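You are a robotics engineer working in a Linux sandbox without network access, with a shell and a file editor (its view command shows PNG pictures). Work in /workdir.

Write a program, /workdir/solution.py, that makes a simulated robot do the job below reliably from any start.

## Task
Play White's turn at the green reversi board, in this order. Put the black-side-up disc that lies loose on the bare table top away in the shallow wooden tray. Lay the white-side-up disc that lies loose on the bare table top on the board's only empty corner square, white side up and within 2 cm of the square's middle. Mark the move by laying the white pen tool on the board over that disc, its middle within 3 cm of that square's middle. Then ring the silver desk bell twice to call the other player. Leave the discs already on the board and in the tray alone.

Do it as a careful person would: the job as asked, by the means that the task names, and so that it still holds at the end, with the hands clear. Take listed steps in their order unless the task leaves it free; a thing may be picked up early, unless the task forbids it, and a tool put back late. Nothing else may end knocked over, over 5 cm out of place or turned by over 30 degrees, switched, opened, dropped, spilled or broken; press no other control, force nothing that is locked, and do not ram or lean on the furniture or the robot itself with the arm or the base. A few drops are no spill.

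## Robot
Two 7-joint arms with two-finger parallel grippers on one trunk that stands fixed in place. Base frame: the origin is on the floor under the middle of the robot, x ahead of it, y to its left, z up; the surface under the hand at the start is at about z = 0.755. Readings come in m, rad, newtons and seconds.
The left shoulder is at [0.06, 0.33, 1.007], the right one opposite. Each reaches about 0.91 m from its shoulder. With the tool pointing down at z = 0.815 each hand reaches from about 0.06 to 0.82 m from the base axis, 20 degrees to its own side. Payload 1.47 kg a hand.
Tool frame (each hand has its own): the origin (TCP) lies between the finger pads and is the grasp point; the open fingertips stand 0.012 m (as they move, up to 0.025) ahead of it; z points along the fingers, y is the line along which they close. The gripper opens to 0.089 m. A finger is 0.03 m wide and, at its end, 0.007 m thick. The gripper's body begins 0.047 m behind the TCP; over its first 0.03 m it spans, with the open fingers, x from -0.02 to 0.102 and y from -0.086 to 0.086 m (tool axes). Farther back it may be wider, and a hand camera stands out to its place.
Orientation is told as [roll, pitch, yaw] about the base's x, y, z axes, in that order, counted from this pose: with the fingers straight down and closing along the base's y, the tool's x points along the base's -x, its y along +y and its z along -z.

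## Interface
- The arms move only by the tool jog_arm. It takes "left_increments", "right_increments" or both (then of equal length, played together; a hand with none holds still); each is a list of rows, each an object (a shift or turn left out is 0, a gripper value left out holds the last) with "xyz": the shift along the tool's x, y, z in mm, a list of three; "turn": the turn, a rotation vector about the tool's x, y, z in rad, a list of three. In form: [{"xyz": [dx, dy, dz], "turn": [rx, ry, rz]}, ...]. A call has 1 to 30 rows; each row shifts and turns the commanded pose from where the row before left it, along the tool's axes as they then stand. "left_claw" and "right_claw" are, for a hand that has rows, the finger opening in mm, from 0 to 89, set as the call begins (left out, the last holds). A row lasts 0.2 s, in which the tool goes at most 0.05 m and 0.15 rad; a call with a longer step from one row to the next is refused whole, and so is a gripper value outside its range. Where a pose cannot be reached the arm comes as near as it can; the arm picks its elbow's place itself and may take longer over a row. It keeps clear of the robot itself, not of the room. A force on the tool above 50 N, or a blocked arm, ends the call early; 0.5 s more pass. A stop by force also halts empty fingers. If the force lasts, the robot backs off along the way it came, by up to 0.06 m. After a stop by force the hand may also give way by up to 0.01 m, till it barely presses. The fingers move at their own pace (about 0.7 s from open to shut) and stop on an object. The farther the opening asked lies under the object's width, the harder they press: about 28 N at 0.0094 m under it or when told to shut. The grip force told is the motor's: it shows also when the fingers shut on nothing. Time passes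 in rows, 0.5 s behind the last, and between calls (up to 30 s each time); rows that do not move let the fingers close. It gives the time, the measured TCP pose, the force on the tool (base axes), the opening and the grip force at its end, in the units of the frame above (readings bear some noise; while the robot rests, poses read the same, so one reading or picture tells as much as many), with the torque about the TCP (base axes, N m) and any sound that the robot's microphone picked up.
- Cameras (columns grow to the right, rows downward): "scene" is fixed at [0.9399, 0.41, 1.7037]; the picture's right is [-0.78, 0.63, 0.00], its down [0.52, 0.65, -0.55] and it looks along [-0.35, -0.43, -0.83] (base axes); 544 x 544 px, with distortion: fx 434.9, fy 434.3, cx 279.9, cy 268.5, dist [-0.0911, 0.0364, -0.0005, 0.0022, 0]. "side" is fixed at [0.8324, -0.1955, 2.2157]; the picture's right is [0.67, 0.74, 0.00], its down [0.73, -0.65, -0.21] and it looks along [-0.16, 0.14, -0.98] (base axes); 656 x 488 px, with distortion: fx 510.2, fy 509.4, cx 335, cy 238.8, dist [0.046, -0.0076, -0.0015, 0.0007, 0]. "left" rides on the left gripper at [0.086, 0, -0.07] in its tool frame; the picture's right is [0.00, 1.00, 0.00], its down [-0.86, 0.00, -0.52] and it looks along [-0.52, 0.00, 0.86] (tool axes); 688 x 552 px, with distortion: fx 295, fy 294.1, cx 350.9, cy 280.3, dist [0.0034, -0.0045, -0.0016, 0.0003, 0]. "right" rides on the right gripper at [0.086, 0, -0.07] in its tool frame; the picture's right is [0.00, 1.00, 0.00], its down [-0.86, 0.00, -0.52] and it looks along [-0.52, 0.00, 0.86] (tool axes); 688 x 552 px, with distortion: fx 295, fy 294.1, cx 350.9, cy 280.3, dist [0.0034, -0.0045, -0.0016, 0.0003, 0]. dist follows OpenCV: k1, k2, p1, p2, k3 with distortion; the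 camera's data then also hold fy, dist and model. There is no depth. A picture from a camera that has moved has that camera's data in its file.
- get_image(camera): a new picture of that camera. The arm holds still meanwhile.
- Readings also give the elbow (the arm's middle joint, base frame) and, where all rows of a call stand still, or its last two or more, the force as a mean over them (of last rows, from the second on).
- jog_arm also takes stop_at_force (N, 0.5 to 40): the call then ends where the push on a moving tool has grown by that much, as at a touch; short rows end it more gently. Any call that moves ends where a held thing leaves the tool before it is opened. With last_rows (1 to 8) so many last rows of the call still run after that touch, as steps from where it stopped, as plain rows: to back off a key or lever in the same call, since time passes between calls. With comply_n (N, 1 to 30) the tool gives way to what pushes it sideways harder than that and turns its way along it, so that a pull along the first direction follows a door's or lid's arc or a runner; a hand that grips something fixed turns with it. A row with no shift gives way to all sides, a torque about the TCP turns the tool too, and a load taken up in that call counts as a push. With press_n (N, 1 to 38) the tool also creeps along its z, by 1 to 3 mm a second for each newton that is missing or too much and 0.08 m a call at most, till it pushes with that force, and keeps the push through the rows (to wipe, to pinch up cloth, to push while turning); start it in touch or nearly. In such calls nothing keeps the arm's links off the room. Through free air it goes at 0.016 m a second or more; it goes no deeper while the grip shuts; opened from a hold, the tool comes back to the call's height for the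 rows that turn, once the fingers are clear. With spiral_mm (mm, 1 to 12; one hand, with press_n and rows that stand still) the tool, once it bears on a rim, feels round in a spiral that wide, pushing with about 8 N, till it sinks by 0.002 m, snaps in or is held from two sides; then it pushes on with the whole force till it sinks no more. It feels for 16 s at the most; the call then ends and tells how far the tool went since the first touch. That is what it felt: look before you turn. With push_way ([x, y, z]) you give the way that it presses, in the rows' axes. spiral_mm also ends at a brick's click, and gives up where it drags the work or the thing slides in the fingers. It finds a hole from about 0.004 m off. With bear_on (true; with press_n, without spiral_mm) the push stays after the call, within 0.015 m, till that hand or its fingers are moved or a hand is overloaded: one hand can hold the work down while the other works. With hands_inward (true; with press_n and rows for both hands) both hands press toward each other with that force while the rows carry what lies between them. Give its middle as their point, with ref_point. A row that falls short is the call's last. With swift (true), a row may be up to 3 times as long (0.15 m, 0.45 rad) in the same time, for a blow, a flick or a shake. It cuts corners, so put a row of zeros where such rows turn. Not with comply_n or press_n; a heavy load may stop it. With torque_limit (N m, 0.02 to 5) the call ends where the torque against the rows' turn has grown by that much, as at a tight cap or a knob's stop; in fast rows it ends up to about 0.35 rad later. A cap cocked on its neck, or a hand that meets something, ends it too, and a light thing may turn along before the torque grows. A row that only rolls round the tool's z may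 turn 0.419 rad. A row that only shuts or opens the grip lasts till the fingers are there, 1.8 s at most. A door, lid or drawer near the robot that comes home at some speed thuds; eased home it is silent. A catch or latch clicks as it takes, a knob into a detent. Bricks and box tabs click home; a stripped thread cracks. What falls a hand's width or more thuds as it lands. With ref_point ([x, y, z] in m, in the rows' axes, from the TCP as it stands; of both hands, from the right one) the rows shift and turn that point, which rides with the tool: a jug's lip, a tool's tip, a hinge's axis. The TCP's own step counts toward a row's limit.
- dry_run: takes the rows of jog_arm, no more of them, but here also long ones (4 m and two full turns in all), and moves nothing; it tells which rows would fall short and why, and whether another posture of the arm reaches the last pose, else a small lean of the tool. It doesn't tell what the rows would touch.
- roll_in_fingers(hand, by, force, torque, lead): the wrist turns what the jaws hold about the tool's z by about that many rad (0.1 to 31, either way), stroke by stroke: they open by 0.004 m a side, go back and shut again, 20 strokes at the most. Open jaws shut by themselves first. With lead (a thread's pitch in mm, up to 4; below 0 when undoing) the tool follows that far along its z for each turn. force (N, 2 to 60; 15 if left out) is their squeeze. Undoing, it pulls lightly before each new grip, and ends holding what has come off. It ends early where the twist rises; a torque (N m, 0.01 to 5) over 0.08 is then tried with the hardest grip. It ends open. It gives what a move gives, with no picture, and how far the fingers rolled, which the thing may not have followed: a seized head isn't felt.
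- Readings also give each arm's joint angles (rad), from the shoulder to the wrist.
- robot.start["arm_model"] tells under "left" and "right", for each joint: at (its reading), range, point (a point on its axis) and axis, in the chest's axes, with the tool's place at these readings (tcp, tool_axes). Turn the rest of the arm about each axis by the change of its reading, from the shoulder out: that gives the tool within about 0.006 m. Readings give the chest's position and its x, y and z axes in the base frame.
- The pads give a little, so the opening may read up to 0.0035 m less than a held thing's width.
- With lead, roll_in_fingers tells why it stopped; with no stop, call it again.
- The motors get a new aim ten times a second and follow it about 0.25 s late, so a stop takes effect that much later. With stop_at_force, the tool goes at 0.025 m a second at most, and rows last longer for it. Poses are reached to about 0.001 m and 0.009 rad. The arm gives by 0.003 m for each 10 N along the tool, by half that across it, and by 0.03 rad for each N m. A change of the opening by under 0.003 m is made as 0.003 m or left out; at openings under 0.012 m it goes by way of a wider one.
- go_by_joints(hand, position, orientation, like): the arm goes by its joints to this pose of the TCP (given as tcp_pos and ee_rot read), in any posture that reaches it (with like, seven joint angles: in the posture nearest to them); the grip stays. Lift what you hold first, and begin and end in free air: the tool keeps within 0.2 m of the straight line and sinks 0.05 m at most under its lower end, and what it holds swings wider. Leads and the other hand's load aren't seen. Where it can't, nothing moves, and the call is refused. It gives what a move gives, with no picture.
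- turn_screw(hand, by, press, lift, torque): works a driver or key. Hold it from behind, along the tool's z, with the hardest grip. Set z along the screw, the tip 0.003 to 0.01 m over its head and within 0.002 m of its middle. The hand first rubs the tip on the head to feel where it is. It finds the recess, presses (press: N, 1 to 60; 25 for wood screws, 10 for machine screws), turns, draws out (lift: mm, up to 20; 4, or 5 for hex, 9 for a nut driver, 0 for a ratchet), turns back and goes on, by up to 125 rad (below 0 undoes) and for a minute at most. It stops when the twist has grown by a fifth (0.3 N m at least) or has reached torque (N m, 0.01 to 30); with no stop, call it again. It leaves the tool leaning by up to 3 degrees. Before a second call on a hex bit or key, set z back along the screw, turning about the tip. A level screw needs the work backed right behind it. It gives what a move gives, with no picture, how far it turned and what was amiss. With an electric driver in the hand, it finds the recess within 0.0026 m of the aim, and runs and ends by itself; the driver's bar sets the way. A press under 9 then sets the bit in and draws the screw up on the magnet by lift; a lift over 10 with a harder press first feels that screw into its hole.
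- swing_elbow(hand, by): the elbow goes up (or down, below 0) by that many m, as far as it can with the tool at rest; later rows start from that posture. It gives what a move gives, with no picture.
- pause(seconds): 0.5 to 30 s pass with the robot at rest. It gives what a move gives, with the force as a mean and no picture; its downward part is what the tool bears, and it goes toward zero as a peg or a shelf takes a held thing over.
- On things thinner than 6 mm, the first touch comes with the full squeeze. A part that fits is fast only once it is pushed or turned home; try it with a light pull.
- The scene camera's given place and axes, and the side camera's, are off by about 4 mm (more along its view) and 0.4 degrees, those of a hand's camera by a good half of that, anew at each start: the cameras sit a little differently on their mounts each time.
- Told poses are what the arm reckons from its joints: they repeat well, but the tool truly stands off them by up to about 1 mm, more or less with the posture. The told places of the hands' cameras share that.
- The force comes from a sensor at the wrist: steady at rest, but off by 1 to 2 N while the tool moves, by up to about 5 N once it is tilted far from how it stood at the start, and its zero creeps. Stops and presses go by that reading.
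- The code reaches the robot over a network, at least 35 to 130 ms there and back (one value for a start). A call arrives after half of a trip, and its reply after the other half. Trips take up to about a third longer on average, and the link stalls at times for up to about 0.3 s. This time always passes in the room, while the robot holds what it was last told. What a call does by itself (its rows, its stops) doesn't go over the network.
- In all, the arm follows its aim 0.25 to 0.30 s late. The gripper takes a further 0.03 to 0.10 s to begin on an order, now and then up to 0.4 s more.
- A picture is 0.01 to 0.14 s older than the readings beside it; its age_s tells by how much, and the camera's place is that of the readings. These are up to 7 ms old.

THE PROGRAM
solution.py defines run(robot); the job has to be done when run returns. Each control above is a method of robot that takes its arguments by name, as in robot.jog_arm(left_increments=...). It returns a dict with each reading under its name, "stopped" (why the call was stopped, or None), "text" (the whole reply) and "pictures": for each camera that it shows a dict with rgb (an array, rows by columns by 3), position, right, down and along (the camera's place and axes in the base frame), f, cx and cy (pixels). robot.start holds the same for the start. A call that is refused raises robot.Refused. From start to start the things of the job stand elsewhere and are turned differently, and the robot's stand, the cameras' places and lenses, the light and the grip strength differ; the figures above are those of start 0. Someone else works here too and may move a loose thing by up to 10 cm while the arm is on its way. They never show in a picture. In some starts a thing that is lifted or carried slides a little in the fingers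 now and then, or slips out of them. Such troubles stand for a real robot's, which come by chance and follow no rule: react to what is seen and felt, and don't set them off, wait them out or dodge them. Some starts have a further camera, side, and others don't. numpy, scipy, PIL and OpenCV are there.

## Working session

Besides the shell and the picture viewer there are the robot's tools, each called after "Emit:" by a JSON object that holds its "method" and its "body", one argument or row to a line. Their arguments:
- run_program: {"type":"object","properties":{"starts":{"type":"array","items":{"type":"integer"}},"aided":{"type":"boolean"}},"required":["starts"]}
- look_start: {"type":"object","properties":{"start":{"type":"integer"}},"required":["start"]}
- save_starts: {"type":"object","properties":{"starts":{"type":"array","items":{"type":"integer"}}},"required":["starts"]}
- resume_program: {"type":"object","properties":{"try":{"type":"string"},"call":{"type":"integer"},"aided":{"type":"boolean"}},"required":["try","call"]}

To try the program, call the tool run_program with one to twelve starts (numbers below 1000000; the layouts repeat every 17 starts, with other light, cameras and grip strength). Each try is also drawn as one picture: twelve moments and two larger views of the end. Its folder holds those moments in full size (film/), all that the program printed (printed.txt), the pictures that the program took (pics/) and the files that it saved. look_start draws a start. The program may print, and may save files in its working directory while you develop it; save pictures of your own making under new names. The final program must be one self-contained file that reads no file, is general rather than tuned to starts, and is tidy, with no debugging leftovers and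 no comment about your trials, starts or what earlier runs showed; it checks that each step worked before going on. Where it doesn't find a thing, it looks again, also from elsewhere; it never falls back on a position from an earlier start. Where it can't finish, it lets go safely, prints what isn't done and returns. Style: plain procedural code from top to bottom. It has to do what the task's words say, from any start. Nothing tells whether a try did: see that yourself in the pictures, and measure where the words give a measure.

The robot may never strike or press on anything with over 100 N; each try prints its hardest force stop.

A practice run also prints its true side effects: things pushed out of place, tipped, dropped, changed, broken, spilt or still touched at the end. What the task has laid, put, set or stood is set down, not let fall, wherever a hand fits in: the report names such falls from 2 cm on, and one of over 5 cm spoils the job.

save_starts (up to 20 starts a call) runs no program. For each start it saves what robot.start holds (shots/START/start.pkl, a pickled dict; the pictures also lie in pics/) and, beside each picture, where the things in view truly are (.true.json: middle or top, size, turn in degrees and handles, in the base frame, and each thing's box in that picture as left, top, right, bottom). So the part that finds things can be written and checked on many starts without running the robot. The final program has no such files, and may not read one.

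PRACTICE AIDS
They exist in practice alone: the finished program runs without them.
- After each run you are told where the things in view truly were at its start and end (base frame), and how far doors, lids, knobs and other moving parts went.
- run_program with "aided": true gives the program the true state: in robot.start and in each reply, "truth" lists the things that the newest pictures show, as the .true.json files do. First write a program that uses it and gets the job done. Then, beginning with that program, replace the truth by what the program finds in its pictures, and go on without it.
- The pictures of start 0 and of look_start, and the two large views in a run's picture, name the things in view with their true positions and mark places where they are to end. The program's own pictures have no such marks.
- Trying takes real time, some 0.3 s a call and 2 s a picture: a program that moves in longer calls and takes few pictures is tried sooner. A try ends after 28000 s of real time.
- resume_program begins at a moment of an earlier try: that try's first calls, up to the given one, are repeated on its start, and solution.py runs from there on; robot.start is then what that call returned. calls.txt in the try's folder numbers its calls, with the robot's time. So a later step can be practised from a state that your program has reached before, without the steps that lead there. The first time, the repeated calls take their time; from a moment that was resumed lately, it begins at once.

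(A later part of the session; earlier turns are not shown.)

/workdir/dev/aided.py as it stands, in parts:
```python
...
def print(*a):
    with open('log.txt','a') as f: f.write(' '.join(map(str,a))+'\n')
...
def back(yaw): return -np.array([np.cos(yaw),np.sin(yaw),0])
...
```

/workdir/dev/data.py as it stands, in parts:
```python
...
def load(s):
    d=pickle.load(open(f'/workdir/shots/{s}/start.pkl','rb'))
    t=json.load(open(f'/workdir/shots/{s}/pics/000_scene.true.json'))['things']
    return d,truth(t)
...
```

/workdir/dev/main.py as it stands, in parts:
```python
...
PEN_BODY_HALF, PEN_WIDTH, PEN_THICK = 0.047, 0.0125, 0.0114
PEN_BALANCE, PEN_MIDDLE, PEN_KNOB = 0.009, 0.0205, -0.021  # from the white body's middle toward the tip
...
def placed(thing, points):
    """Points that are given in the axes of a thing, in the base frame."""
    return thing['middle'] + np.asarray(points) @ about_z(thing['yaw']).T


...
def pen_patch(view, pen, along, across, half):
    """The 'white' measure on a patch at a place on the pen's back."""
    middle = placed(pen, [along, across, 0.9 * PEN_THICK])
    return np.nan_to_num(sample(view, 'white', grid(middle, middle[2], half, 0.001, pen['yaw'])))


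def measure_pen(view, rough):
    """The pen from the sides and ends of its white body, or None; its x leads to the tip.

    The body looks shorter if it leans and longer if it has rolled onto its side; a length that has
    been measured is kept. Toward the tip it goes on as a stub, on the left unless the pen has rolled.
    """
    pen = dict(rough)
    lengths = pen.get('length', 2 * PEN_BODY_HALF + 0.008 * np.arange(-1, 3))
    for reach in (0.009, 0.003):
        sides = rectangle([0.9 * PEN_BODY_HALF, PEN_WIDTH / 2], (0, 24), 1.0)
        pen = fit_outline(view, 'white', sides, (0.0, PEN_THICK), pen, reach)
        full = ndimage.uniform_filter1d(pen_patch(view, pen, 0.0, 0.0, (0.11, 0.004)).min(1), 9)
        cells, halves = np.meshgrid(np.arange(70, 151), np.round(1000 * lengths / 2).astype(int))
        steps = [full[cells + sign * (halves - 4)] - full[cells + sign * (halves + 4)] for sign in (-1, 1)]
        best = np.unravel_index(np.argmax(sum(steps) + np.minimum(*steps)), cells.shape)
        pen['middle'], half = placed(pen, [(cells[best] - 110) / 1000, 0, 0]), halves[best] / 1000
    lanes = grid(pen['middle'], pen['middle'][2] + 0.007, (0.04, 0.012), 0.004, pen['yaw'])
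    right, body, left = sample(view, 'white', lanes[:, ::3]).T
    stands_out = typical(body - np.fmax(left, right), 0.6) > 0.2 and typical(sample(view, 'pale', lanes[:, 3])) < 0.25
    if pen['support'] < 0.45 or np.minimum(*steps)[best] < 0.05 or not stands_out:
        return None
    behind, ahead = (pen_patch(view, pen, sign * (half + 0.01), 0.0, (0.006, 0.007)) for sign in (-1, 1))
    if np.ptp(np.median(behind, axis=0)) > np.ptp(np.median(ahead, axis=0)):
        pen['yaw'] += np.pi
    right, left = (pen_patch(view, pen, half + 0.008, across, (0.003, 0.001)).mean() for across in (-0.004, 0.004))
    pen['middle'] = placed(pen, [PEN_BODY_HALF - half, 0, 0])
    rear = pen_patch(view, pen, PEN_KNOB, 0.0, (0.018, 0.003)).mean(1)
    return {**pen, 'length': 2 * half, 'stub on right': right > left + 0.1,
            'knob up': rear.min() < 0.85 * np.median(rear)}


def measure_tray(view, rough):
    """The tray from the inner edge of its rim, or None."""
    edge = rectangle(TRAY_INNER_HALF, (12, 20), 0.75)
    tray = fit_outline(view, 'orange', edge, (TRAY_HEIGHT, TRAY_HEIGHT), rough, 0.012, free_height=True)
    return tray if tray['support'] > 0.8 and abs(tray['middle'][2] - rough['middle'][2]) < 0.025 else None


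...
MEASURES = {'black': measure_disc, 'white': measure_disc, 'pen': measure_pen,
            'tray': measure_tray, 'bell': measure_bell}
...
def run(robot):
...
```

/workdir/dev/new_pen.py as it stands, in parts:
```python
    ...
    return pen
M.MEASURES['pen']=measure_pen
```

```bash
cd /workdir && grep -n -i "drop\|pick_up\|let_go\|lay_down\|TRUTH" runs/039_start176/log.txt | cut -c1-220 | tail -30; ls runs/039_start176/pics | tail -8; cat runs/039_start176/printed.txt | tail; echo ------; grep -n -i "drop\|pick_up\|let_go\|lay_down\|still_there\|feel_down" runs/039_start178/log.txt | cut -c1-220 | tail -50
```

```text
8:   8.4       TRUTH black [0.377, 0.124, 0.728] yaw 132.0 tilt 0
9:   8.4       TRUTH white [0.44, 0.0, 0.728] yaw -90.0 tilt 0
10:   8.4       TRUTH tray [0.595, 0.15, 0.729] yaw -90.0 tilt None
11:   8.4       TRUTH square [0.653, -0.103, 0.778] yaw -90.0 tilt None
12:   8.4       TRUTH pen [0.323, -0.063, 0.73] yaw -90.0 tilt 0
13:   8.4       TRUTH board [0.8, -0.25, 0.769] yaw -90.0 tilt 0
18:  15.8       TRUTH bell [0.79, 0.12, 0.749] yaw -90.0 tilt 0
88:  61.1 pick_up . left <black [0.3756, 0.1229, 0.7303] yaw=0.000 s=1.00> 3.1384 0.0000 True -> True
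97:  71.1       TRUTH black [0.618, 0.149, 0.733] yaw 132.0 tilt 0
133: 101.1       TRUTH white [0.471, -0.033, 0.728] yaw -87.0 tilt 0
135: 101.1 pick_up . right <white [0.4396, -0.0, 0.7246] yaw=-0.000 s=1.00> -1.5667 0.0000 True -> False
139: 104.3       TRUTH white [0.501, -0.066, 0.728] yaw -85.0 tilt 0
160: 117.4 pick_up . right <white [0.5006, -0.0649, 0.7246] yaw=-0.000 s=1.00> 3.3211 0.0000 True -> True
169: 127.1       TRUTH white [0.659, -0.099, 0.781] yaw -6.0 tilt 0
199: 147.4 pick_up . right <pen [0.319, -0.043, 0.7244] yaw=4.713 s=1.00> 7.8571 0.0000 True -> True
203: 152.6 DROP pen off -0.0364 height 0.046
212: 158.9       TRUTH pen [0.512, -0.1, 0.753] yaw 0.0 tilt 21
226: 162.9 pick_up . right <pen [0.494, -0.1028, 0.7246] yaw=-0.000 s=1.00> 3.1451 0.0000 True -> False
246: 175.9 pick_up . right <pen [0.495, -0.1024, 0.7246] yaw=-0.001 s=1.00> 3.1431 0.0000 False -> True
251: 178.1 DROP pen off -0.0347 height 0.076
260: 184.6       TRUTH pen [0.508, -0.094, 0.749] yaw -63.0 tilt 90
234_right.json
234_right.png
236_right.json
236_right.png
238_right.json
238_right.png
240_right.json
240_right.png
Stopped: the pen tool did not get to its place. Not done: lay the pen tool over the white disc; ring the bell twice.
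------
82:  61.1 still_there . left <black [0.3526, 0.02, 0.7242] yaw=0.000 s=1.00> -> True
84:  64.3 feel_down . left [0.3526, 0.02, 0.7242] 0.7242 -> 0.7242
86:  64.3 still_there . left <black [0.3526, 0.02, 0.7242] yaw=0.000 s=1.00> -> True
90:  67.2 pick_up . left <black [0.3526, 0.02, 0.7242] yaw=0.000 s=1.00> 3.1394 0.0000 True -> True
94:  73.4 feel_down . left [0.5666, 0.0992, 0.7829] 0.7292 -> 0.7303
135: 107.0 still_there . right <white [0.4147, -0.0506, 0.7242] yaw=0.000 s=1.00> -> True
137: 110.1 feel_down . right [0.4147, -0.0506, 0.7242] 0.7242 -> 0.7249
139: 110.1 still_there . right <white [0.4147, -0.0506, 0.7242] yaw=0.000 s=1.00> -> True
143: 113.0 pick_up . right <white [0.4147, -0.0506, 0.7242] yaw=0.000 s=1.00> -1.5749 0.0000 True -> True
147: 118.4 feel_down . right [0.6084, -0.1526, 0.8255] 0.7784 -> 0.7787
174: 130.0 still_there . right <pen [0.3339, -0.092, 0.7249] yaw=4.707 s=1.00> -> True
176: 133.0 feel_down . right [0.3339, -0.101, 0.7249] 0.7249 -> 0.7249
178: 133.0 still_there . right <pen [0.3339, -0.092, 0.7249] yaw=4.707 s=1.00> -> True
182: 135.9 pick_up . right <pen [0.3339, -0.092, 0.7249] yaw=4.707 s=1.00> 4.7075 0.0000 True -> True
187: 146.2 DROP pen off -0.0584 height 0.038
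215: 162.3 still_there . right <pen [0.4208, -0.1554, 0.7249] yaw=0.002 s=0.71> -> True
217: 165.3 feel_down . right [0.4298, -0.1554, 0.7249] 0.7249 -> 0.7249
219: 165.3 still_there . right <pen [0.4208, -0.1554, 0.7249] yaw=0.002 s=0.71> -> False
220: 165.3 pick_up . right <pen [0.4208, -0.1554, 0.7249] yaw=0.002 s=0.71> 3.1734 0.0000 True -> False
236: 174.9 feel_down . right [0.4288, -0.1559, 0.7249] 0.7249 -> 0.7248
240: 177.8 feel_down . right [0.4286, -0.1556, 0.7508] 0.7249 -> 0.7260
242: 178.8 pick_up . right <pen [0.4198, -0.1559, 0.7249] yaw=0.002 s=0.69> 3.1524 0.0000 False -> False
263: 188.8 feel_down . right [0.4298, -0.155, 0.7249] 0.7249 -> 0.7248
267: 191.6 feel_down . right [0.4297, -0.1554, 0.7508] 0.7249 -> 0.7259
269: 192.6 pick_up . right <pen [0.4208, -0.155, 0.7249] yaw=-0.004 s=0.62> 3.1490 0.0000 False -> False
287: 202.3 feel_down . right [0.4288, -0.156, 0.7249] 0.7249 -> 0.7249
291: 205.2 feel_down . right [0.4289, -0.1563, 0.7508] 0.7249 -> 0.7258
293: 206.2 pick_up . right <pen [0.4198, -0.156, 0.7249] yaw=0.001 s=0.56> 3.1570 0.0000 False -> False
312: 215.8 feel_down . right [0.4288, -0.1557, 0.7249] 0.7249 -> 0.7248
316: 218.5 feel_down . right [0.4288, -0.1557, 0.7508] 0.7249 -> 0.7258
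318: 219.5 pick_up . right <pen [0.4198, -0.1559, 0.7249] yaw=0.025 s=0.88> 3.1467 0.0000 False -> False
336: 229.1 feel_down . right [0.4288, -0.156, 0.7249] 0.7249 -> 0.7247
340: 231.8 feel_down . right [0.4287, -0.1559, 0.7507] 0.7249 -> 0.7256
342: 232.8 pick_up . right <pen [0.4198, -0.1561, 0.7249] yaw=0.002 s=0.73> 3.1476 0.0000 False -> False
360: 242.7 feel_down . right [0.4288, -0.1556, 0.7249] 0.7249 -> 0.7247
364: 245.4 feel_down . right [0.4288, -0.1556, 0.7507] 0.7249 -> 0.7256
366: 246.4 pick_up . right <pen [0.4198, -0.1556, 0.7249] yaw=0.000 s=0.62> 3.1564 0.0000 False -> False
384: 256.2 feel_down . right [0.4278, -0.1549, 0.7249] 0.7249 -> 0.7248
388: 259.2 feel_down . right [0.4277, -0.1548, 0.7508] 0.7249 -> 0.7257
390: 260.2 pick_up . right <pen [0.4188, -0.1551, 0.7249] yaw=0.017 s=0.90> 3.1427 0.0000 False -> False
415: 271.9 feel_down . right [0.4288, -0.1544, 0.7249] 0.7249 -> 0.7248
419: 274.7 feel_down . right [0.4288, -0.1542, 0.7507] 0.7249 -> 0.7255
421: 275.7 pick_up . right <pen [0.4198, -0.1544, 0.7249] yaw=0.003 s=0.83> 3.1281 0.0000 False -> False
```

```bash
cd /workdir && cat dev/mkdrop.sh; cat dev/harness.py; cat dev/t_show.py | head -60
```

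```text
#!/bin/bash
cd /workdir/dev; ./mk.sh save; cat drop.py >> ../solution.py; echo "_NDROP=$1; _OFF=$2" >> ../solution.py; cd ..; python -c "import solution"
import sys,pickle,glob,re,numpy as np
sys.path.insert(0,'/workdir/dev')
from main import *
import main as M
from data import bodies
np.set_printoptions(suppress=True,linewidth=200,precision=4)
Z=0.7244
def tr(t):
    """truth by name"""
    o={}; c=lambda x:np.array(x.get('centre',x.get('top')),float)
    o['black'],o['white']=c(t[0]),c(t[2]); o['black_t'],o['white_t']=t[0].get('tilt'),t[2].get('tilt')
    for x in t:
        n=x['name']
        if n=='disc tray' and 'top' in x: o['tray']=c(x)
        if n=='pen tool': o['pen']=c(x); o['pen_yaw']=np.radians(x['yaw'])
        if n=='reversi board': o['board']=c(x)
        if n=='bell plunger': o['bell']=c(x)
        if n.startswith('board square'): o['square']=c(x)
    return o
def make_job(t):
    job={'table':Z,'gripped':False,'waiting':[]}
    empty=np.zeros((8,8),bool); empty[7,7]=empty[6,7]=empty[7,6]=empty[7,5]=empty[7,4]=True
    job['board']={'kind':'board','middle':at_height(t['board'],Z+FELT_HEIGHT),'yaw':np.pi/2,'empty':empty}
    job['bell']={'kind':'bell','middle':at_height(t['bell'],Z),'yaw':0.}
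    m=at_height(t['tray'],Z)
    job['tray']={'kind':'tray','middle':m,'yaw':np.pi/2,'discs':[{'kind':k,'middle':m+d} for k,d in zip(('black','white','white'),np.array([[.017,-.05,.005],[-.016,0,.005],[.018,.05,.005]]))]}
    return job
def pics(runs):
    for run in sorted(glob.glob(f'/workdir/runs/{runs}')):
        known={}
        for f in sorted(glob.glob(run+'/p*_x_*.pkl'),key=lambda f:int(re.search(r'/p(\d+)_',f)[1])):
            d=pickle.load(open(f,'rb')); known.update(tr(d['truth'])); t=dict(known)
            if not all(k in t for k in('board','bell','tray')): continue
            yield f[14:],d,t
def true_thing(t,kind):
    p=t[kind].copy(); yaw=0.
    if kind in('tray','bell'): p[2]=Z; yaw=np.pi/2*(kind=='tray')
    elif kind=='pen':
        yaw=t['pen_yaw']; p[2]-=0.0057; p=p+about_z(yaw)@[-0.0205,-0.004,0]
    else: p[2]-=0.0032
    return {'kind':kind,'middle':p,'yaw':yaw}
from harness import *
import cv2,sys
S={x[0]:x for x in pickle.load(open('pens.pkl','rb'))}; R=pickle.load(open('pen_res.pkl','rb'))
sel=[(c,n,r) for c,n,r in R if eval(sys.argv[1])]
seen=set(); tiles=[]
for c_,name,r in sel:
    _,t,p,roll=S[name]; c=np.array(p['centre']); key=(name[:12],round(c[0],2),round(c[1],2))
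    if key in seen: continue
    seen.add(key); d=pickle.load(open('/workdir/runs/'+name,'rb')); v=make_view(d['pic'],[])
    P=grid(c,c[2],(0.1,0.035),0.0006,np.radians(p['yaw']))[::-1,::-1]
    col,row=(x.astype(np.float32) for x in project(v,P))
    im=cv2.remap(np.asarray(v['rgb']),col,row,cv2.INTER_CUBIC)[:,:,::-1].copy()
    cv2.putText(im,f"{len(tiles)} r{roll}",(2,14),0,0.45,(0,0,255),1); print(len(tiles),name,c_,r); tiles.append(im)
    if len(tiles)==22: break
while len(tiles)%11: tiles.append(tiles[0]*0)
cv2.imwrite('/workdir/m1.png',np.vstack([np.hstack(tiles[i:i+11]) for i in range(0,len(tiles),11)]))
```

```bash
cd /workdir && sed -n 200,262p runs/039_start176/log.txt | cut -c1-210; echo; sed -n 226,243p runs/039_start178/log.txt | cut -c1-210; cat dev/drop.py; python - <<'E'
import cv2,glob,numpy as np
a=sorted(glob.glob('runs/039_start176/pics/*_right.png'))[-1]
b=sorted(glob.glob('runs/039_start178/pics/*_right.png'))
print(b[-8:])
ims=[cv2.imread(x) for x in (a,b[-1],b[-3],b[-4])]
cv2.imwrite('m0.png',np.vstack([np.hstack(ims[:2]),np.hstack(ims[2:])]))
E
```

```text
 150.7    jog right 13 [0.4266, -0.1031, 0.765] [0.004, -0.002, -3.138] w 0.0124 g 27.7 q7 -0.33  
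 150.7 carry . right pen [0.427, -0.1031, 0.783] 3.1485 -> True
 152.6    jog right 6 [0.4989, -0.1029, 0.7964] [0.002, 0.328, -3.138] w 0.0124 g 27.5 q7 -0.36  
 152.6 DROP pen off -0.0364 height 0.046
 153.6    jog right 1 [0.4989, -0.1027, 0.7963] [0.002, 0.33, -3.138] w 0.0163 g 0.0 q7 -0.36  
 154.5    jog right 1 [0.4989, -0.1027, 0.7963] [0.002, 0.33, -3.138] w 0.0163 g 0.1 q7 -0.36  
 155.4    jog right 1 [0.4989, -0.1025, 0.8266] [0.002, 0.33, -3.138] w 0.0163 g 0.0 q7 -0.351  
 156.4    jog right 1 [0.4991, -0.1027, 0.8267] [0.002, 0.33, -3.138] w 0.0 g 22.5 q7 -0.351  
 156.4 carry . right pen [0.637, -0.1016, 0.783] 3.1485 -> False
 157.7    jog right 3 [0.4989, -0.1025, 0.9451] [0.002, 0.332, -3.138] w 0.0 g 22.8 q7 -0.311  
 158.9    jog right 3 [0.4727, -0.1029, 0.9448] [0.0, 0.002, -3.133] w 0.0888 g 0.1 q7 -0.278  
 158.9    pic 44 right
 158.9       TRUTH pen [0.512, -0.1, 0.753] yaw 0.0 tilt 21
 158.9 observe . . <pen [0.499, -0.1026, 0.8262] yaw=0.000 s=0.00> -> <pen [0.494, -0.1026, 0.7246] yaw=-0.003 s=1.00>
 160.0    jog right 1 [0.4677, -0.1031, 0.9447] [-0.002, 0.002, -3.133] w 0.0888 g 0.1 q7 -0.281  
 160.0    pic 45 right
 160.0 observe . . <pen [0.494, -0.1026, 0.7246] yaw=-0.003 s=1.00> -> <pen [0.495, -0.1031, 0.7246] yaw=0.003 s=1.00>
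 160.0 find . pen right [0.499, -0.1026, 0.8262] -> <pen [0.495, -0.1031, 0.7246] yaw=0.003 s=1.00>
 160.0 plan_grasp . right <pen [0.495, -0.1031, 0.7246] yaw=0.003 s=1.00> <None [0.637, -0.1016, 0.783] yaw=0.007 s=0.00> [] -> [3.1451,0.0000,0.0149]
 160.0 plan_grasp . right <pen [0.495, -0.1031, 0.7246] yaw=0.003 s=1.00> <None [0.637, -0.1016, 0.783] yaw=0.007 s=0.00> [] -> [3.1451,0.0000,0.0149]
 161.1    jog right 1 [0.4689, -0.104, 0.9448] [-0.002, 0.0, -3.133] w 0.0888 g 0.0 q7 -0.283  
 161.1    pic 46 right
 161.1 observe . . <pen [0.495, -0.1031, 0.7246] yaw=0.003 s=1.00> -> <pen [0.494, -0.1028, 0.7246] yaw=-0.000 s=1.00>
 162.9    jog right 5 [0.5029, -0.1025, 0.7789] [0.002, -0.005, -3.138] w 0.0288 g 0.0 q7 -0.333  
 162.9    pic 47 right
 162.9 still_there . right <pen [0.494, -0.1028, 0.7246] yaw=-0.000 s=1.00> -> False
 162.9 pick_up . right <pen [0.494, -0.1028, 0.7246] yaw=-0.000 s=1.00> 3.1451 0.0000 True -> False
 164.7    jog right 5 [0.5032, -0.1028, 0.9448] [0.002, -0.003, -3.138] w 0.0288 g 0.1 q7 -0.272  
 166.1    jog right 1 [0.4687, -0.1031, 0.9447] [-0.004, 0.0, -3.136] w 0.0888 g 0.0 q7 -0.278  
 166.1    pic 48 right
 166.1 observe . . <pen [0.495, -0.1031, 0.7246] yaw=0.000 s=0.00> -> <pen [0.494, -0.103, 0.7246] yaw=0.000 s=1.00>
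 167.2    jog right 1 [0.4684, -0.1037, 0.9448] [-0.004, 0.0, -3.136] w 0.0888 g 0.1 q7 -0.279  
 167.2    pic 49 right
 167.2 observe . . <pen [0.494, -0.103, 0.7246] yaw=0.000 s=1.00> -> <pen [0.495, -0.1027, 0.7246] yaw=0.002 s=1.00>
 167.2 find . pen right [0.495, -0.1031, 0.7246] -> <pen [0.495, -0.1027, 0.7246] yaw=0.002 s=1.00>
 167.2 plan_grasp . right <pen [0.495, -0.1027, 0.7246] yaw=0.002 s=1.00> <None [0.637, -0.1016, 0.783] yaw=0.007 s=0.00> [] -> [3.1431,0.0000,0.0149]
 167.2 plan_grasp . right <pen [0.495, -0.1027, 0.7246] yaw=0.002 s=1.00> <None [0.637, -0.1016, 0.783] yaw=0.007 s=0.00> [] -> [3.1431,0.0000,0.0149]
 168.3    jog right 1 [0.4691, -0.1029, 0.9446] [0.003, -0.005, 3.14] w 0.0888 g 0.1 q7 -0.265  
 168.3    pic 50 right
 168.3 observe . . <pen [0.495, -0.1027, 0.7246] yaw=0.002 s=1.00> -> <pen [0.495, -0.1024, 0.7246] yaw=-0.001 s=1.00>
 170.1    jog right 5 [0.5043, -0.1017, 0.7793] [0.003, 0.002, 3.14] w 0.0283 g 0.1 q7 -0.326  
 173.1    jog right 14 [0.5042, -0.1026, 0.7495] [0.003, 0.002, 3.14] w 0.0283 g 0.1 q7 -0.335  stopped in row 12 (right hand): the force on the tool changed by as much as was asked; the
 173.1 feel_down . right [0.504, -0.1025, 0.7246] 0.7246 -> 0.7245
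 174.0    jog right 1 [0.5035, -0.102, 0.7507] [-0.002, -0.005, 3.14] w 0.0283 g 0.1 q7 -0.335  
 175.1    jog right 1 [0.5035, -0.102, 0.7507] [-0.002, -0.003, 3.14] w 0.0124 g 28.2 q7 -0.335  
 175.9    jog right 1 [0.5038, -0.1031, 0.7626] [-0.002, -0.005, 3.14] w 0.0124 g 27.8 q7 -0.333  
 175.9 pick_up . right <pen [0.495, -0.1024, 0.7246] yaw=-0.001 s=1.00> 3.1431 0.0000 False -> True
 175.9 pen_roll . right <pen [0.495, -0.1024, 0.7246] yaw=-0.001 s=1.00> -> 0
 177.0    jog right 2 [0.5042, -0.1019, 0.797] [0.004, 0.004, -3.135] w 0.0124 g 27.7 q7 -0.33  
 177.0 carry . right pen [0.5039, -0.1025, 0.783] 3.1485 -> True
 178.1    jog right 2 [0.5036, -0.1024, 0.8246] [0.004, 0.002, -3.135] w 0.0124 g 27.9 q7 -0.319  
 178.1 DROP pen off -0.0347 height 0.076
 179.1    jog right 1 [0.5036, -0.1025, 0.8255] [0.004, 0.004, -3.135] w 0.0161 g 0.0 q7 -0.318  
 180.0    jog right 1 [0.5036, -0.1026, 0.8255] [0.004, 0.004, -3.135] w 0.0161 g 0.1 q7 -0.318  
 180.8    jog right 1 [0.5036, -0.1024, 0.8552] [-0.003, 0.002, -3.137] w 0.0161 g 0.0 q7 -0.311  
 181.9    jog right 1 [0.5035, -0.1025, 0.8551] [-0.003, 0.0, -3.137] w 0.0 g 22.2 q7 -0.311  
 181.9 carry . right pen [0.637, -0.1016, 0.783] 3.1485 -> False
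 183.2    jog right 3 [0.5037, -0.1027, 0.9448] [-0.003, 0.002, -3.137] w 0.0 g 22.4 q7 -0.272  
 184.6    jog right 1 [0.4783, -0.1029, 0.9447] [0.002, -0.003, -3.131] w 0.0888 g 0.1 q7 -0.276  
 184.6    pic 51 right
 184.6       TRUTH pen [0.508, -0.094, 0.749] yaw -63.0 tilt 90
 184.6 observe . . <pen [0.5039, -0.1024, 0.8551] yaw=0.000 s=0.00> -> <pen [0.5037, -0.0929, 0.7246] yaw=2.011 s=1.00>
 185.6    jog right 1 [0.4775, -0.093, 0.9444] [0.002, -0.003, -3.131] w 0.0888 g 0.0 q7 -0.253  

 169.3    pic 48 right
 169.3 observe . . <pen [0.4198, -0.1557, 0.7249] yaw=0.005 s=0.83> -> <pen [0.4188, -0.1558, 0.7249] yaw=0.011 s=0.60>
 169.3 find . pen right [0.4208, -0.1546, 0.7249] -> <pen [0.4188, -0.1558, 0.7249] yaw=0.011 s=0.60>
 169.3 plan_grasp . right <pen [0.4188, -0.1558, 0.7249] yaw=0.011 s=0.60> <None [0.5872, -0.1526, 0.7766] yaw=-0.004 s=0.00> [] -> [3.1524,0.0000,0.0409]
 169.3 plan_grasp . right <pen [0.4188, -0.1558, 0.7249] yaw=0.011 s=0.60> <None [0.5872, -0.1526, 0.7766] yaw=-0.004 s=0.00> [] -> [3.1524,0.0000,0.0409]
 170.2    jog right 1 [0.3924, -0.156, 0.9448] [0.005, 0.0, -3.129] w 0.0886 g 0.0 q7 -0.099  
 170.2    pic 49 right
 170.2 observe . . <pen [0.4188, -0.1558, 0.7249] yaw=0.011 s=0.60> -> <pen [0.4198, -0.1559, 0.7249] yaw=0.002 s=0.69>
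 171.9    jog right 5 [0.4283, -0.1559, 0.7798] [0.0, -0.002, -3.136] w 0.0284 g 0.1 q7 -0.223  
 174.9    jog right 14 [0.4289, -0.1564, 0.7498] [-0.002, 0.0, -3.136] w 0.0284 g 0.0 q7 -0.279  stopped in row 12 (right hand): the force on the tool changed by as much as was asked; the
 174.9 feel_down . right [0.4288, -0.1559, 0.7249] 0.7249 -> 0.7248
 175.7    jog right 1 [0.428, -0.1549, 0.7508] [-0.002, 0.0, -3.135] w 0.0284 g 0.0 q7 -0.274  
 176.9    jog right 1 [0.4281, -0.1548, 0.751] [-0.002, 0.002, -3.134] w 0.0166 g 21.8 q7 -0.274  
 177.8    jog right 5 [0.4281, -0.155, 0.751] [-0.002, 0.002, -3.134] w 0.0166 g 22.1 q7 -0.272  stopped in row 2 (right hand): the force on the tool changed by as much as was asked; the 
 177.8 feel_down . right [0.4286, -0.1556, 0.7508] 0.7249 -> 0.7260
 178.8    jog right 1 [0.4281, -0.155, 0.751] [-0.002, 0.0, -3.134] w 0.0212 g 0.0 q7 -0.272  
 178.8 pick_up . right <pen [0.4198, -0.1559, 0.7249] yaw=0.002 s=0.69> 3.1524 0.0000 False -> False
 180.5    jog right 5 [0.4285, -0.1553, 0.9448] [0.001, 0.004, -3.136] w 0.0212 g 0.1 q7 -0.068  

# ======== forced drops (practice only)
_D={'black':0,'white':0,'pen':0}; _rng=[None]; _follow=follow; _carry=carry; _cur=[None]
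def carry(job,hand,kind,position,yaw):
    _cur[0]=kind if _D[kind]<_NDROP[kind] else None
    r=_carry(job,hand,kind,position,yaw); _cur[0]=None; return r
def follow(job,hand,waypoints,*a,**k):
    kind=_cur[0]
    if kind is None: return _follow(job,hand,waypoints,*a,**k)
    _cur[0]=None
    if _rng[0] is None: _rng[0]=np.random.default_rng(int(abs(job['board']['middle'][0])*1e9)%100000)
    P=np.array(waypoints); t=np.linspace(0,len(P)-1,400); F=np.column_stack([np.interp(t,np.arange(len(P)),P[:,i]) for i in range(6)])
    g=ground(job,F[:,:3]); e=np.flatnonzero(np.diff(g)>0.012)
    if _OFF[kind]=='end' and kind=='pen' and g[-1]<job['table']+0.04: return _follow(job,hand,waypoints,*a,**k)
    if _OFF[kind]=='end':
        _D[kind]+=1; _follow(job,hand,waypoints); mid=P[-1]+np.r_[_rng[0].uniform(-.008,.008,2),0,0,0,0]; _follow(job,hand,[mid]); _log('DROP',kind,'end')
        grip(job,hand,WIDTHS[kind]+0.004); _follow(job,hand,[mid]); _follow(job,hand,[mid+[0,0,0.03,0,0,0]]); grip(job,hand,0.0)
        return False
    if not len(e): return _follow(job,hand,waypoints,*a,**k)
    _D[kind]+=1; s=apart(F,F[0]); off=_rng[0].uniform(*_OFF[kind]); at=s[e[0]]+off
    n=int(t[np.argmin(abs(s-at))]); mid=F[np.argmin(abs(s-at))]
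    _follow(job,hand,[*P[:n+1],mid])
    _log('DROP',kind,'off',round(off,4),'height',round(mid[2]-0.025-job['table'],3))
    grip(job,hand,WIDTHS[kind]+0.004); _follow(job,hand,[mid]); _follow(job,hand,[mid+[0,0,0.03,0,0,0]]); grip(job,hand,0.0)
    return False
['runs/039_start178/pics/241_right.png', 'runs/039_start178/pics/251_right.png', 'runs/039_start178/pics/253_right.png', 'runs/039_start178/pics/255_right.png', 'runs/039_start178/pics/257_right.png', 'runs/039_start178/pics/259_right.png', 'runs/039_start178/pics/269_right.png', 'runs/039_start178/pics/271_right.png']
```

View /workdir/m0.png

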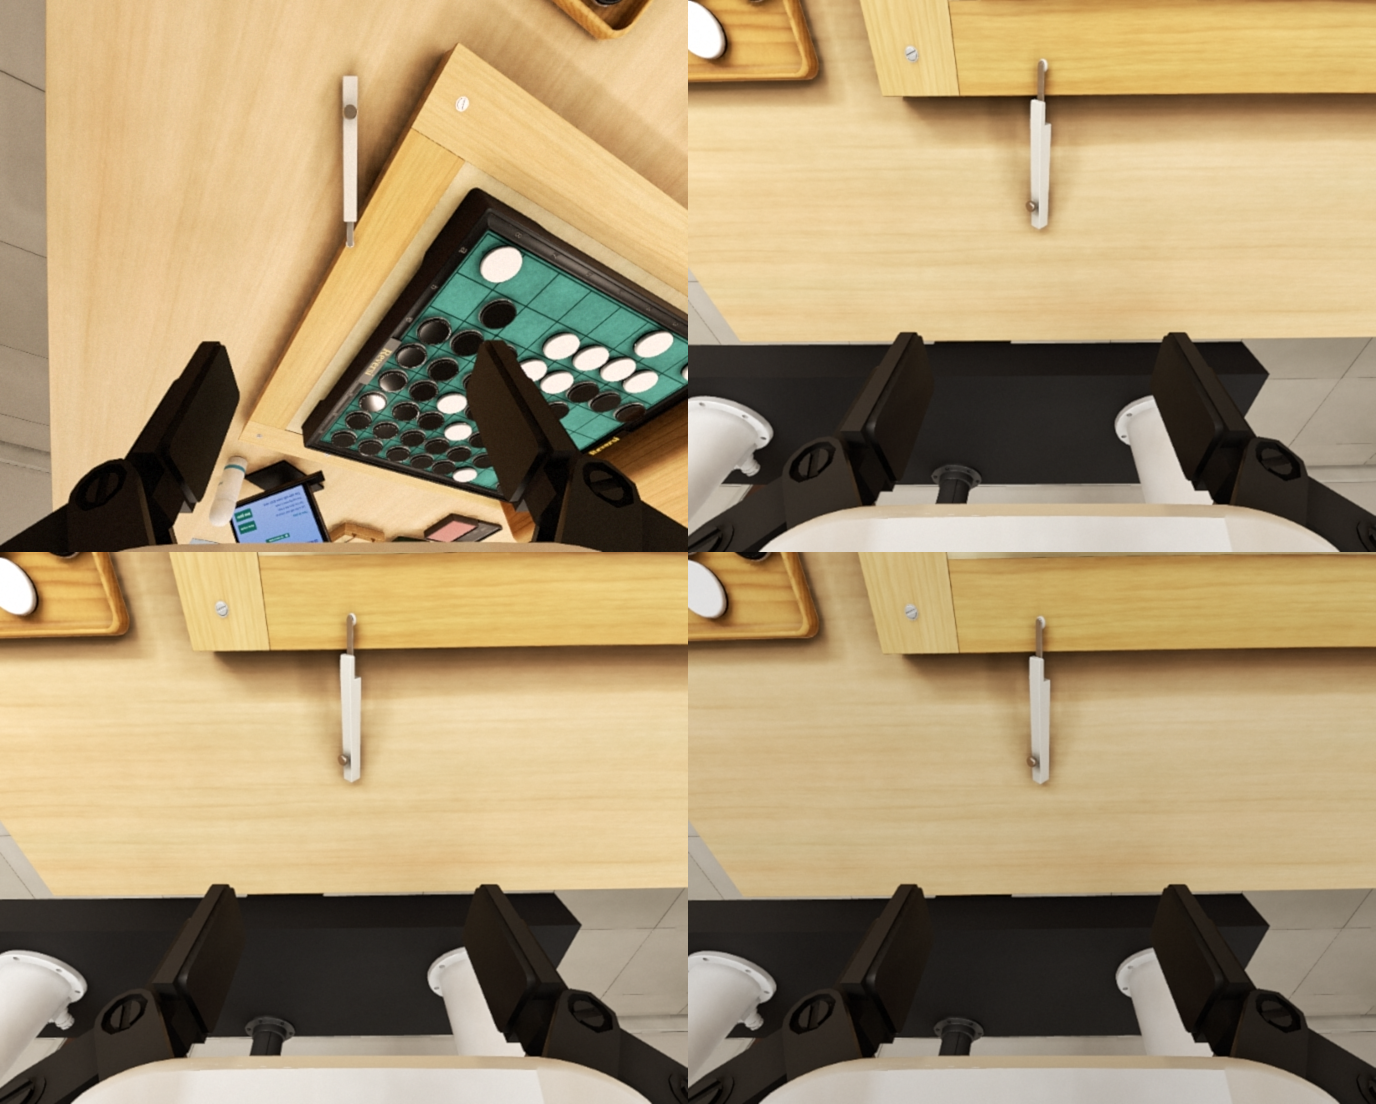

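```bash
cd /workdir/dev && cat t_pen2.py; ls -la pens.pkl pen_res.pkl; grep -l "pens.pkl" *.py; cat t_still.py | head -40
```

```text
from harness import *
import collections,sys
from multiprocessing import Pool
S=pickle.load(open('pens.pkl','rb'))
exec(open(sys.argv[1]).read()) if len(sys.argv)>1 else None
def one(item):
    name,t,p,roll=item
    d=pickle.load(open('/workdir/runs/'+name,'rb'))
    job=make_job(t); job['gripped']=True; job['now']=d['reading']; job['board']['empty'][7,7]=False
    try: v=make_view(d['pic'],gripper_bodies(job))
    except Exception as e: v=make_view(d['pic'],[])
    c=np.array(p['centre']); yaw=np.radians(p['yaw'])
    side=[4,0,-4,0][roll]/1000
    true={'kind':'pen','middle':c+about_z(yaw)@[-0.0205,-side,0],'yaw':yaw}
    if not np.isfinite(sample(v,'white',grid(true['middle'],c[2],(0.07,0.012),0.004,yaw))).all(): return None
    th=observe(job,v,{'kind':'pen','middle':at_height(true['middle'],Z)})
    lean=p['foot_top_z'][1]-p['foot_top_z'][0]>0.026 if 'foot_top_z' in p else False
    cls=(roll,'lean' if (0.736<c[2]<0.787 and abs(c[2]-0.761)>0.0025) else 'flat')
    if th is None: return cls,name,None
    e=local(true,th['middle'])
    return cls,name,(round(e[0]*1000),round(e[1]*1000),round(np.degrees(wrapped(th['yaw']-yaw))),('R' if th['stub on right'] else 'L')+('k' if th['knob up'] else '-')+str(round(th['length']*1000)),th.get('dbg'))
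if __name__=='__main__':
    R=[r for r in Pool(2).map(one,S,chunksize=8) if r]
    by=collections.defaultdict(list)
    for c,n,r in R: by[c].append((n,r))
    for c in sorted(by):
        L=by[c]; ok=[r for n,r in L if r]; good=[r for r in ok if abs(r[2])<15 and abs(r[0])<14]
        print(c,len(L),'none',len(L)-len(ok),'flip',sum(abs(r[2])>90 for r in ok),'off',sum(abs(r[2])<90 and (abs(r[0])>=14 or abs(r[2])>=15) for r in ok),'along med/max',np.median([r[0] for r in good] or [0]),max([abs(r[0]) for r in good] or [0]),'roll',dict(collections.Counter(r[3] for r in good)))
    pickle.dump(R,open('pen_res.pkl','wb'))
-rw-r--r-- 1 agent agent  26673 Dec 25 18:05 pen_res.pkl
-rw-r--r-- 1 agent agent 315727 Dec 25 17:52 pens.pkl
t_pen2.py
t_set.py
t_show.py
from harness import *
import main_v8 as OLD, collections, cv2
from multiprocessing import Pool
def one(run):
    out=[]; log=open('/workdir/runs/'+run+'/log.txt').read().split('\n'); n=None
    for line in log:
        m=re.search(r'pic (\d+) (\w+)',line)
        if m: n=m
        if 'observe' in line and '-> <pen' in line: last=n
        m=re.search(r'still_there \. (\w+) <pen \[(.*?)\] yaw=(\S+) .*-> (\w+)',line)
        if m:
            try: d=pickle.load(open(f'/workdir/runs/{run}/p{int(n[1]):02d}_x_{n[2]}.pkl','rb'))
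            except FileNotFoundError: continue
            th={'kind':'pen','middle':np.array(eval(m[2])),'yaw':float(m[3])}
            v=make_view(d['pic'],gripper_bodies({'now':d['reading']}))
            p=[x for x in d['truth'] if x['name']=='pen tool']
            tilt=(p[0].get('tilt') or 0) if p else -1
            there=bool(p) and apart(np.array(p[0]['centre']),placed(th,[0.0205,0,0]))<0.016
            res=[]
            e=pickle.load(open(f'/workdir/runs/{run}/p{int(last[1]):02d}_x_{last[2]}.pkl','rb'))
            look=measure_pen(make_view(e['pic'],gripper_bodies({'now':e['reading']})),th)
            for mod in (OLD,M):
                t2=th if mod is OLD or look is None else look; f=mod.measure_pen(v,t2); res.append(None if f is None else np.round(1000*local(t2,f['middle'])[:2]).astype(int).tolist())
            out.append((run,int(n[1]),tilt,there,*res))
    return out
if __name__=='__main__':
    runs=[r[14:] for r in sorted(glob.glob('/workdir/runs/0[1-3]*')) if glob.glob(r+'/p*_x_*.pkl') and glob.glob(r+'/log.txt')]
    R=sum(Pool(2).map(one,runs),[])
    ok=lambda r: r is not None and np.hypot(*r)<8
    C=collections.Counter(('flat' if t<8 else 'lean' if t<45 else 'rolled',th,ok(a),ok(b)) for _,_,t,th,a,b in R)
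    for k in sorted(C): print(k,C[k])
    for r in R:
        if r[3] and not ok(r[5]) and (ok(r[4]) or r[2]>45) or not r[3] and ok(r[5]): print(r)
```

```bash
cd /workdir/dev && cat t_set.py; cp main.py main_v9a.py; time python t_set.py | tail -5; time python t_pen2.py
```

```text
# collects close pen pictures with the truth: pens.pkl
from harness import *
out=[]; cnt={}
state={'015_start126':2,'022_start139':1,'024_start140':3,'024_start143':3,'025_start137':3,'025_start139':3,'025_start140':1,'025_start143':1,'025_start144':1}
for name,d,t in pics('0*'):
    if d['cam'] not in('left','right') or not d['truth']: continue
    p=[x for x in d['truth'] if x['name']=='pen tool']
    if not p: continue
    p=p[0]; c=np.array(p['centre']); pos=np.array(d['pic']['position']); tilt=p.get('tilt') or 0
    if apart(c,pos)>0.12 or pos[2]-c[2]<0.2: continue
    run=name.split('/')[0]; roll=state[run] if tilt>45 else 0
    key=(run,round(c[0],2),round(c[1],2),round(c[2],2),roll); cnt[key]=cnt.get(key,0)+1
    if cnt[key]>(6 if roll or tilt>8 else 2): continue
    out.append((name,t,p,roll))
pickle.dump(out,open('pens.pkl','wb'))
import collections
print(len(out),collections.Counter((r,'lean' if r==0 and (p.get('tilt') or 0)>8 else '', 'high' if p['centre'][2]>0.78 else 'mid' if p['centre'][2]>0.736 else 'table') for _,_,p,r in out))
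(0, 'flat') 262 none 0 flip 0 off 0 along med/max 1.0 6 roll {'L-94': 259, 'L-102': 3}
(0, 'lean') 102 none 2 flip 0 off 0 along med/max 4.0 13 roll {'L-86': 69, 'L-102': 17, 'L-94': 14}
(1, 'flat') 11 none 0 flip 0 off 0 along med/max 3.0 4 roll {'Lk94': 1, 'Lk102': 5, 'Lk110': 4, 'Rk110': 1}
(1, 'lean') 20 none 0 flip 0 off 0 along med/max 3.0 6 roll {'Lk110': 3, 'Lk102': 7, 'Rk110': 9, 'Rk102': 1}
(2, 'flat') 7 none 0 flip 0 off 0 along med/max 0.0 2 roll {'R-94': 7}
(3, 'flat') 26 none 0 flip 0 off 2 along med/max -2.0 5 roll {'L-110': 14, 'L-94': 3, 'R-94': 2, 'R-110': 3, 'R-102': 1, 'L-102': 1}
(3, 'lean') 6 none 0 flip 0 off 0 along med/max 0.5 3 roll {'L-86': 2, 'L-110': 3, 'L-102': 1}Traceback (most recent call last):
  File "/workdir/dev/t_set.py", line 11, in <module>
    run=name.split('/')[0]; roll=state[run] if tilt>45 else 0
                                 ~~~~~^^^^^
KeyError: '034_start165'

real	0m3.556s
user	0m0.757s
sys	0m1.754s

real	0m19.889s
user	0m37.522s
sys	0m1.397s
```

```bash
cd /workdir/dev && python - <<'E'
s=open('t_set.py').read()
s=s.replace("'025_start144':1}","'025_start144':1,'039_start176':1,'039_start178':0}").replace("run=name.split('/')[0]; roll=","run=name.split('/')[0]\n    if tilt>45 and run not in state: continue\n    roll=").replace("if cnt[key]>(6 if roll or tilt>8 else 2)","if cnt[key]>(30 if run.startswith('039') and tilt>45 else 6 if roll or tilt>8 else 2)")
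open('t_set.py','w').write(s)
E
python t_set.py | tail -3; python t_pen2.py
python - <<'E'
import re
s=open('main.py').read()
old=s[s.index("    behind, ahead = (pen_patch(view, pen, sign * (half + 0.01)"):s.index("def measure_tray")]
new='''    stubs = [np.ptp(np.median(pen_patch(view, pen, sign * (half + 0.01), 0.0, (0.006, 0.007)), axis=0))
             for sign in (-1, 1)]
    backs = [pen_patch(view, pen, sign * (half - PEN_BODY_HALF - PEN_KNOB), 0.0, (0.018, 0.003)).mean(1)
             for sign in (-1, 1)]
    knobs = [back.min() < 0.85 * np.median(back) for back in backs]
    dbg=[round(float(back.min() / np.median(back)),2) for back in backs]
    if stubs[0] > stubs[1]:
        pen['yaw'] += np.pi; dbg=dbg[::-1]; knobs=knobs[::-1]
    right, left = (pen_patch(view, pen, half + 0.008, across, (0.003, 0.001)).mean() for across in (-0.004, 0.004))
    pen['middle'] = placed(pen, [PEN_BODY_HALF - half, 0, 0])
    return {**pen, 'length': 2 * half, 'stub on right': right > left + 0.1, 'knob up': knobs[0],'dbg':dbg}


'''
open('/tmp/exp_meas.py','w').write(s[s.index("def measure_pen"):s.index("def measure_tray")].replace(old,new)+"\nM.MEASURES['pen']=measure_pen\n")
E
python t_pen2.py /tmp/exp_meas.py >/dev/null; python - <<'E'
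import pickle,numpy as np,collections
R=pickle.load(open('/workdir/dev/pen_res.pkl','rb'))
by=collections.defaultdict(list)
for c,n,r in R:
    if r is None: continue
    d=r[4][::-1] if abs(r[2])>90 else r[4]
    by[c].append((d[0],d[1],n,r[3],abs(r[2])>90))
for c in sorted(by):
    a=np.array([x[:2] for x in by[c]])
    print(c,len(a),'rear',np.quantile(a[:,0],[0,.05,.5,.95,1]),'front',np.quantile(a[:,1],[0,.02,.05,.5,1]))
for c in sorted(by):
    for x in by[c]:
        if x[1]<0.85 or x[4]: print(c,x)
E
```

```text
687 Counter({(0, '', 'table'): 254, (0, 'lean', 'mid'): 165, (0, '', 'high'): 134, (1, '', 'mid'): 60, (0, 'lean', 'high'): 18, (3, '', 'high'): 17, (3, '', 'table'): 12, (0, '', 'mid'): 8, (3, '', 'mid'): 6, (1, '', 'high'): 6, (2, '', 'high'): 4, (2, '', 'table'): 3})
(0, 'flat') 323 none 0 flip 0 off 0 along med/max 1.0 6 roll {'L-94': 320, 'L-102': 3}
(0, 'lean') 177 none 2 flip 0 off 0 along med/max 3.0 13 roll {'L-86': 104, 'L-102': 21, 'L-94': 40, 'Lk94': 5, 'L-110': 5}
(1, 'flat') 11 none 0 flip 0 off 0 along med/max 3.0 4 roll {'Lk94': 1, 'Lk102': 5, 'Lk110': 4, 'Rk110': 1}
(1, 'lean') 50 none 0 flip 16 off 14 along med/max 3.0 6 roll {'Lk110': 3, 'Lk102': 7, 'Rk110': 9, 'Rk102': 1}
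(2, 'flat') 7 none 0 flip 0 off 0 along med/max 0.0 2 roll {'R-94': 7}
(3, 'flat') 26 none 0 flip 0 off 2 along med/max -2.0 5 roll {'L-110': 14, 'L-94': 3, 'R-94': 2, 'R-110': 3, 'R-102': 1, 'L-102': 1}
(3, 'lean') 6 none 0 flip 0 off 0 along med/max 0.5 3 roll {'L-86': 2, 'L-110': 3, 'L-102': 1}
(0, 'flat') 323 rear [0.97 0.99 0.99 1.   1.  ] front [0.97 0.98 0.98 0.99 1.  ]
(0, 'lean') 175 rear [0.83  0.857 0.99  1.    1.   ] front [0.85   0.9748 0.98   0.99   1.    ]
(1, 'flat') 11 rear [0.36 0.36 0.37 0.53 0.56] front [0.98 0.98 0.98 0.99 0.99]
(1, 'lean') 50 rear [0.33   0.37   0.94   0.9855 0.99  ] front [0.98 0.98 0.98 0.99 1.  ]
(2, 'flat') 7 rear [0.99 0.99 0.99 0.99 0.99] front [0.97   0.9712 0.973  0.99   0.99  ]
(3, 'flat') 26 rear [0.99 0.99 1.   1.   1.  ] front [0.68   0.68   0.6825 0.87   1.    ]
(3, 'lean') 6 rear [0.98 0.98 0.99 0.99 0.99] front [0.71 0.71 0.71 0.73 0.98]
(1, 'lean') (0.96, 0.99, '039_start176/p51_x_right.pkl', 'R-86', True)
(1, 'lean') (0.96, 0.99, '039_start176/p52_x_right.pkl', 'R-86', True)
(1, 'lean') (0.98, 0.99, '039_start176/p54_x_right.pkl', 'L-86', True)
(1, 'lean') (0.96, 0.99, '039_start176/p58_x_right.pkl', 'L-86', True)
(1, 'lean') (0.94, 0.99, '039_start176/p61_x_right.pkl', 'L-86', True)
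(1, 'lean') (0.96, 0.99, '039_start176/p62_x_right.pkl', 'L-86', True)
(1, 'lean') (0.9, 0.99, '039_start176/p63_x_right.pkl', 'L-86', True)
(1, 'lean') (0.97, 0.99, '039_start176/p64_x_right.pkl', 'L-86', True)
(1, 'lean') (0.91, 0.99, '039_start176/p69_x_right.pkl', 'L-86', True)
(1, 'lean') (0.96, 0.99, '039_start176/p70_x_right.pkl', 'L-86', True)
(1, 'lean') (0.96, 0.99, '039_start176/p71_x_right.pkl', 'L-86', True)
(1, 'lean') (0.93, 0.99, '039_start176/p72_x_right.pkl', 'L-86', True)
(1, 'lean') (0.97, 0.99, '039_start176/p74_x_right.pkl', 'L-86', True)
(1, 'lean') (0.94, 0.98, '039_start176/p78_x_right.pkl', 'L-86', True)
(1, 'lean') (0.96, 0.99, '039_start176/p79_x_right.pkl', 'L-86', True)
(1, 'lean') (0.94, 0.99, '039_start176/p80_x_right.pkl', 'L-86', True)
(3, 'flat') (0.99, 0.82, '024_start140/p133_x_right.pkl', 'L-110', False)
(3, 'flat') (0.99, 0.8, '024_start140/p134_x_right.pkl', 'L-110', False)
(3, 'flat') (1.0, 0.76, '024_start143/p56_x_right.pkl', 'R-110', False)
(3, 'flat') (1.0, 0.7, '024_start143/p57_x_right.pkl', 'R-110', False)
(3, 'flat') (1.0, 0.79, '024_start143/p58_x_right.pkl', 'R-110', False)
(3, 'flat') (0.99, 0.68, '025_start139/p54_x_right.pkl', 'L-110', False)
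(3, 'flat') (0.99, 0.69, '025_start139/p55_x_right.pkl', 'L-110', False)
(3, 'flat') (0.99, 0.69, '025_start139/p57_x_right.pkl', 'L-110', False)
(3, 'flat') (0.99, 0.68, '025_start139/p58_x_right.pkl', 'L-110', False)
(3, 'flat') (1.0, 0.7, '025_start139/p59_x_right.pkl', 'L-110', False)
(3, 'lean') (0.99, 0.73, '024_start140/p47_x_right.pkl', 'L-110', False)
(3, 'lean') (0.99, 0.73, '024_start140/p48_x_right.pkl', 'L-110', False)
(3, 'lean') (0.98, 0.71, '024_start140/p49_x_right.pkl', 'L-110', False)
(3, 'lean') (0.99, 0.71, '024_start140/p51_x_right.pkl', 'L-102', False)
```

```bash
cd /workdir/dev && for n in 11 13 15; do python - <<E
s=open('main.py').read()
src=s[s.index("def measure_pen"):s.index("def measure_tray")]
old="        full = ndimage.uniform_filter1d(pen_patch(view, pen, 0.0, 0.0, (0.11, 0.004)).min(1), 9)\n"
assert old in src
new="        full = ndimage.grey_closing(pen_patch(view, pen, 0.0, 0.0, (0.11, 0.004)).min(1), $n)\n        full = ndimage.uniform_filter1d(full, 9)\n"
open('/tmp/exp_meas.py','w').write(src.replace(old,new)+"\nM.MEASURES['pen']=measure_pen\n")
E
echo closing $n; python t_pen2.py /tmp/exp_meas.py; done
```

```text
closing 11
(0, 'flat') 323 none 0 flip 0 off 0 along med/max 1.0 6 roll {'L-94': 321, 'L-102': 2}
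(0, 'lean') 177 none 3 flip 0 off 0 along med/max 3.0 13 roll {'L-86': 107, 'L-102': 23, 'L-94': 34, 'Lk110': 1, 'Lk86': 2, 'L-110': 1, 'Lk94': 5, 'Lk102': 1}
(1, 'flat') 11 none 0 flip 0 off 0 along med/max 2.0 3 roll {'Lk94': 1, 'Lk102': 5, 'Lk110': 4, 'Rk110': 1}
(1, 'lean') 50 none 0 flip 2 off 16 along med/max 2.0 6 roll {'Lk110': 15, 'Lk102': 7, 'Rk110': 9, 'Rk102': 1}
(2, 'flat') 7 none 0 flip 0 off 0 along med/max -1.0 2 roll {'R-94': 7}
(3, 'flat') 26 none 0 flip 0 off 2 along med/max -2.0 5 roll {'L-110': 14, 'L-94': 3, 'R-94': 2, 'R-110': 3, 'R-102': 1, 'L-102': 1}
(3, 'lean') 6 none 0 flip 0 off 0 along med/max 1.0 3 roll {'L-86': 2, 'L-110': 3, 'L-102': 1}
closing 13
(0, 'flat') 323 none 0 flip 0 off 0 along med/max 1.0 6 roll {'L-94': 321, 'L-102': 2}
(0, 'lean') 177 none 3 flip 0 off 1 along med/max 3.0 13 roll {'L-86': 108, 'L-102': 24, 'L-94': 31, 'Lk102': 3, 'Lk86': 1, 'L-110': 1, 'Lk94': 5}
(1, 'flat') 11 none 0 flip 0 off 0 along med/max 2.0 3 roll {'Lk94': 1, 'Lk102': 5, 'Lk110': 4, 'Rk110': 1}
(1, 'lean') 50 none 0 flip 1 off 16 along med/max 2.0 6 roll {'Lk110': 16, 'Lk102': 7, 'Rk110': 9, 'Rk102': 1}
(2, 'flat') 7 none 0 flip 0 off 0 along med/max -1.0 2 roll {'R-94': 7}
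(3, 'flat') 26 none 0 flip 0 off 2 along med/max -2.0 5 roll {'L-110': 14, 'L-94': 3, 'R-94': 2, 'R-110': 3, 'R-102': 1, 'L-102': 1}
(3, 'lean') 6 none 0 flip 0 off 0 along med/max 1.0 3 roll {'L-86': 2, 'L-110': 3, 'L-102': 1}
closing 15
(0, 'flat') 323 none 0 flip 0 off 0 along med/max 1.0 6 roll {'L-94': 321, 'L-102': 2}
(0, 'lean') 177 none 3 flip 0 off 1 along med/max 3.0 13 roll {'L-86': 109, 'L-102': 21, 'L-94': 35, 'Lk102': 2, 'Lk86': 1, 'Lk94': 5}
(1, 'flat') 11 none 0 flip 0 off 0 along med/max 2.0 3 roll {'Lk94': 1, 'Lk102': 5, 'Lk110': 4, 'Rk110': 1}
(1, 'lean') 50 none 0 flip 1 off 16 along med/max 2.0 6 roll {'Lk110': 16, 'Lk102': 7, 'Rk110': 9, 'Rk102': 1}
(2, 'flat') 7 none 0 flip 0 off 0 along med/max -1.0 2 roll {'R-94': 7}
(3, 'flat') 26 none 0 flip 0 off 2 along med/max -2.0 5 roll {'L-110': 14, 'L-94': 3, 'R-94': 2, 'R-110': 3, 'R-102': 1, 'L-102': 1}
(3, 'lean') 6 none 0 flip 0 off 0 along med/max 1.0 3 roll {'L-86': 2, 'L-110': 3, 'L-102': 1}
```

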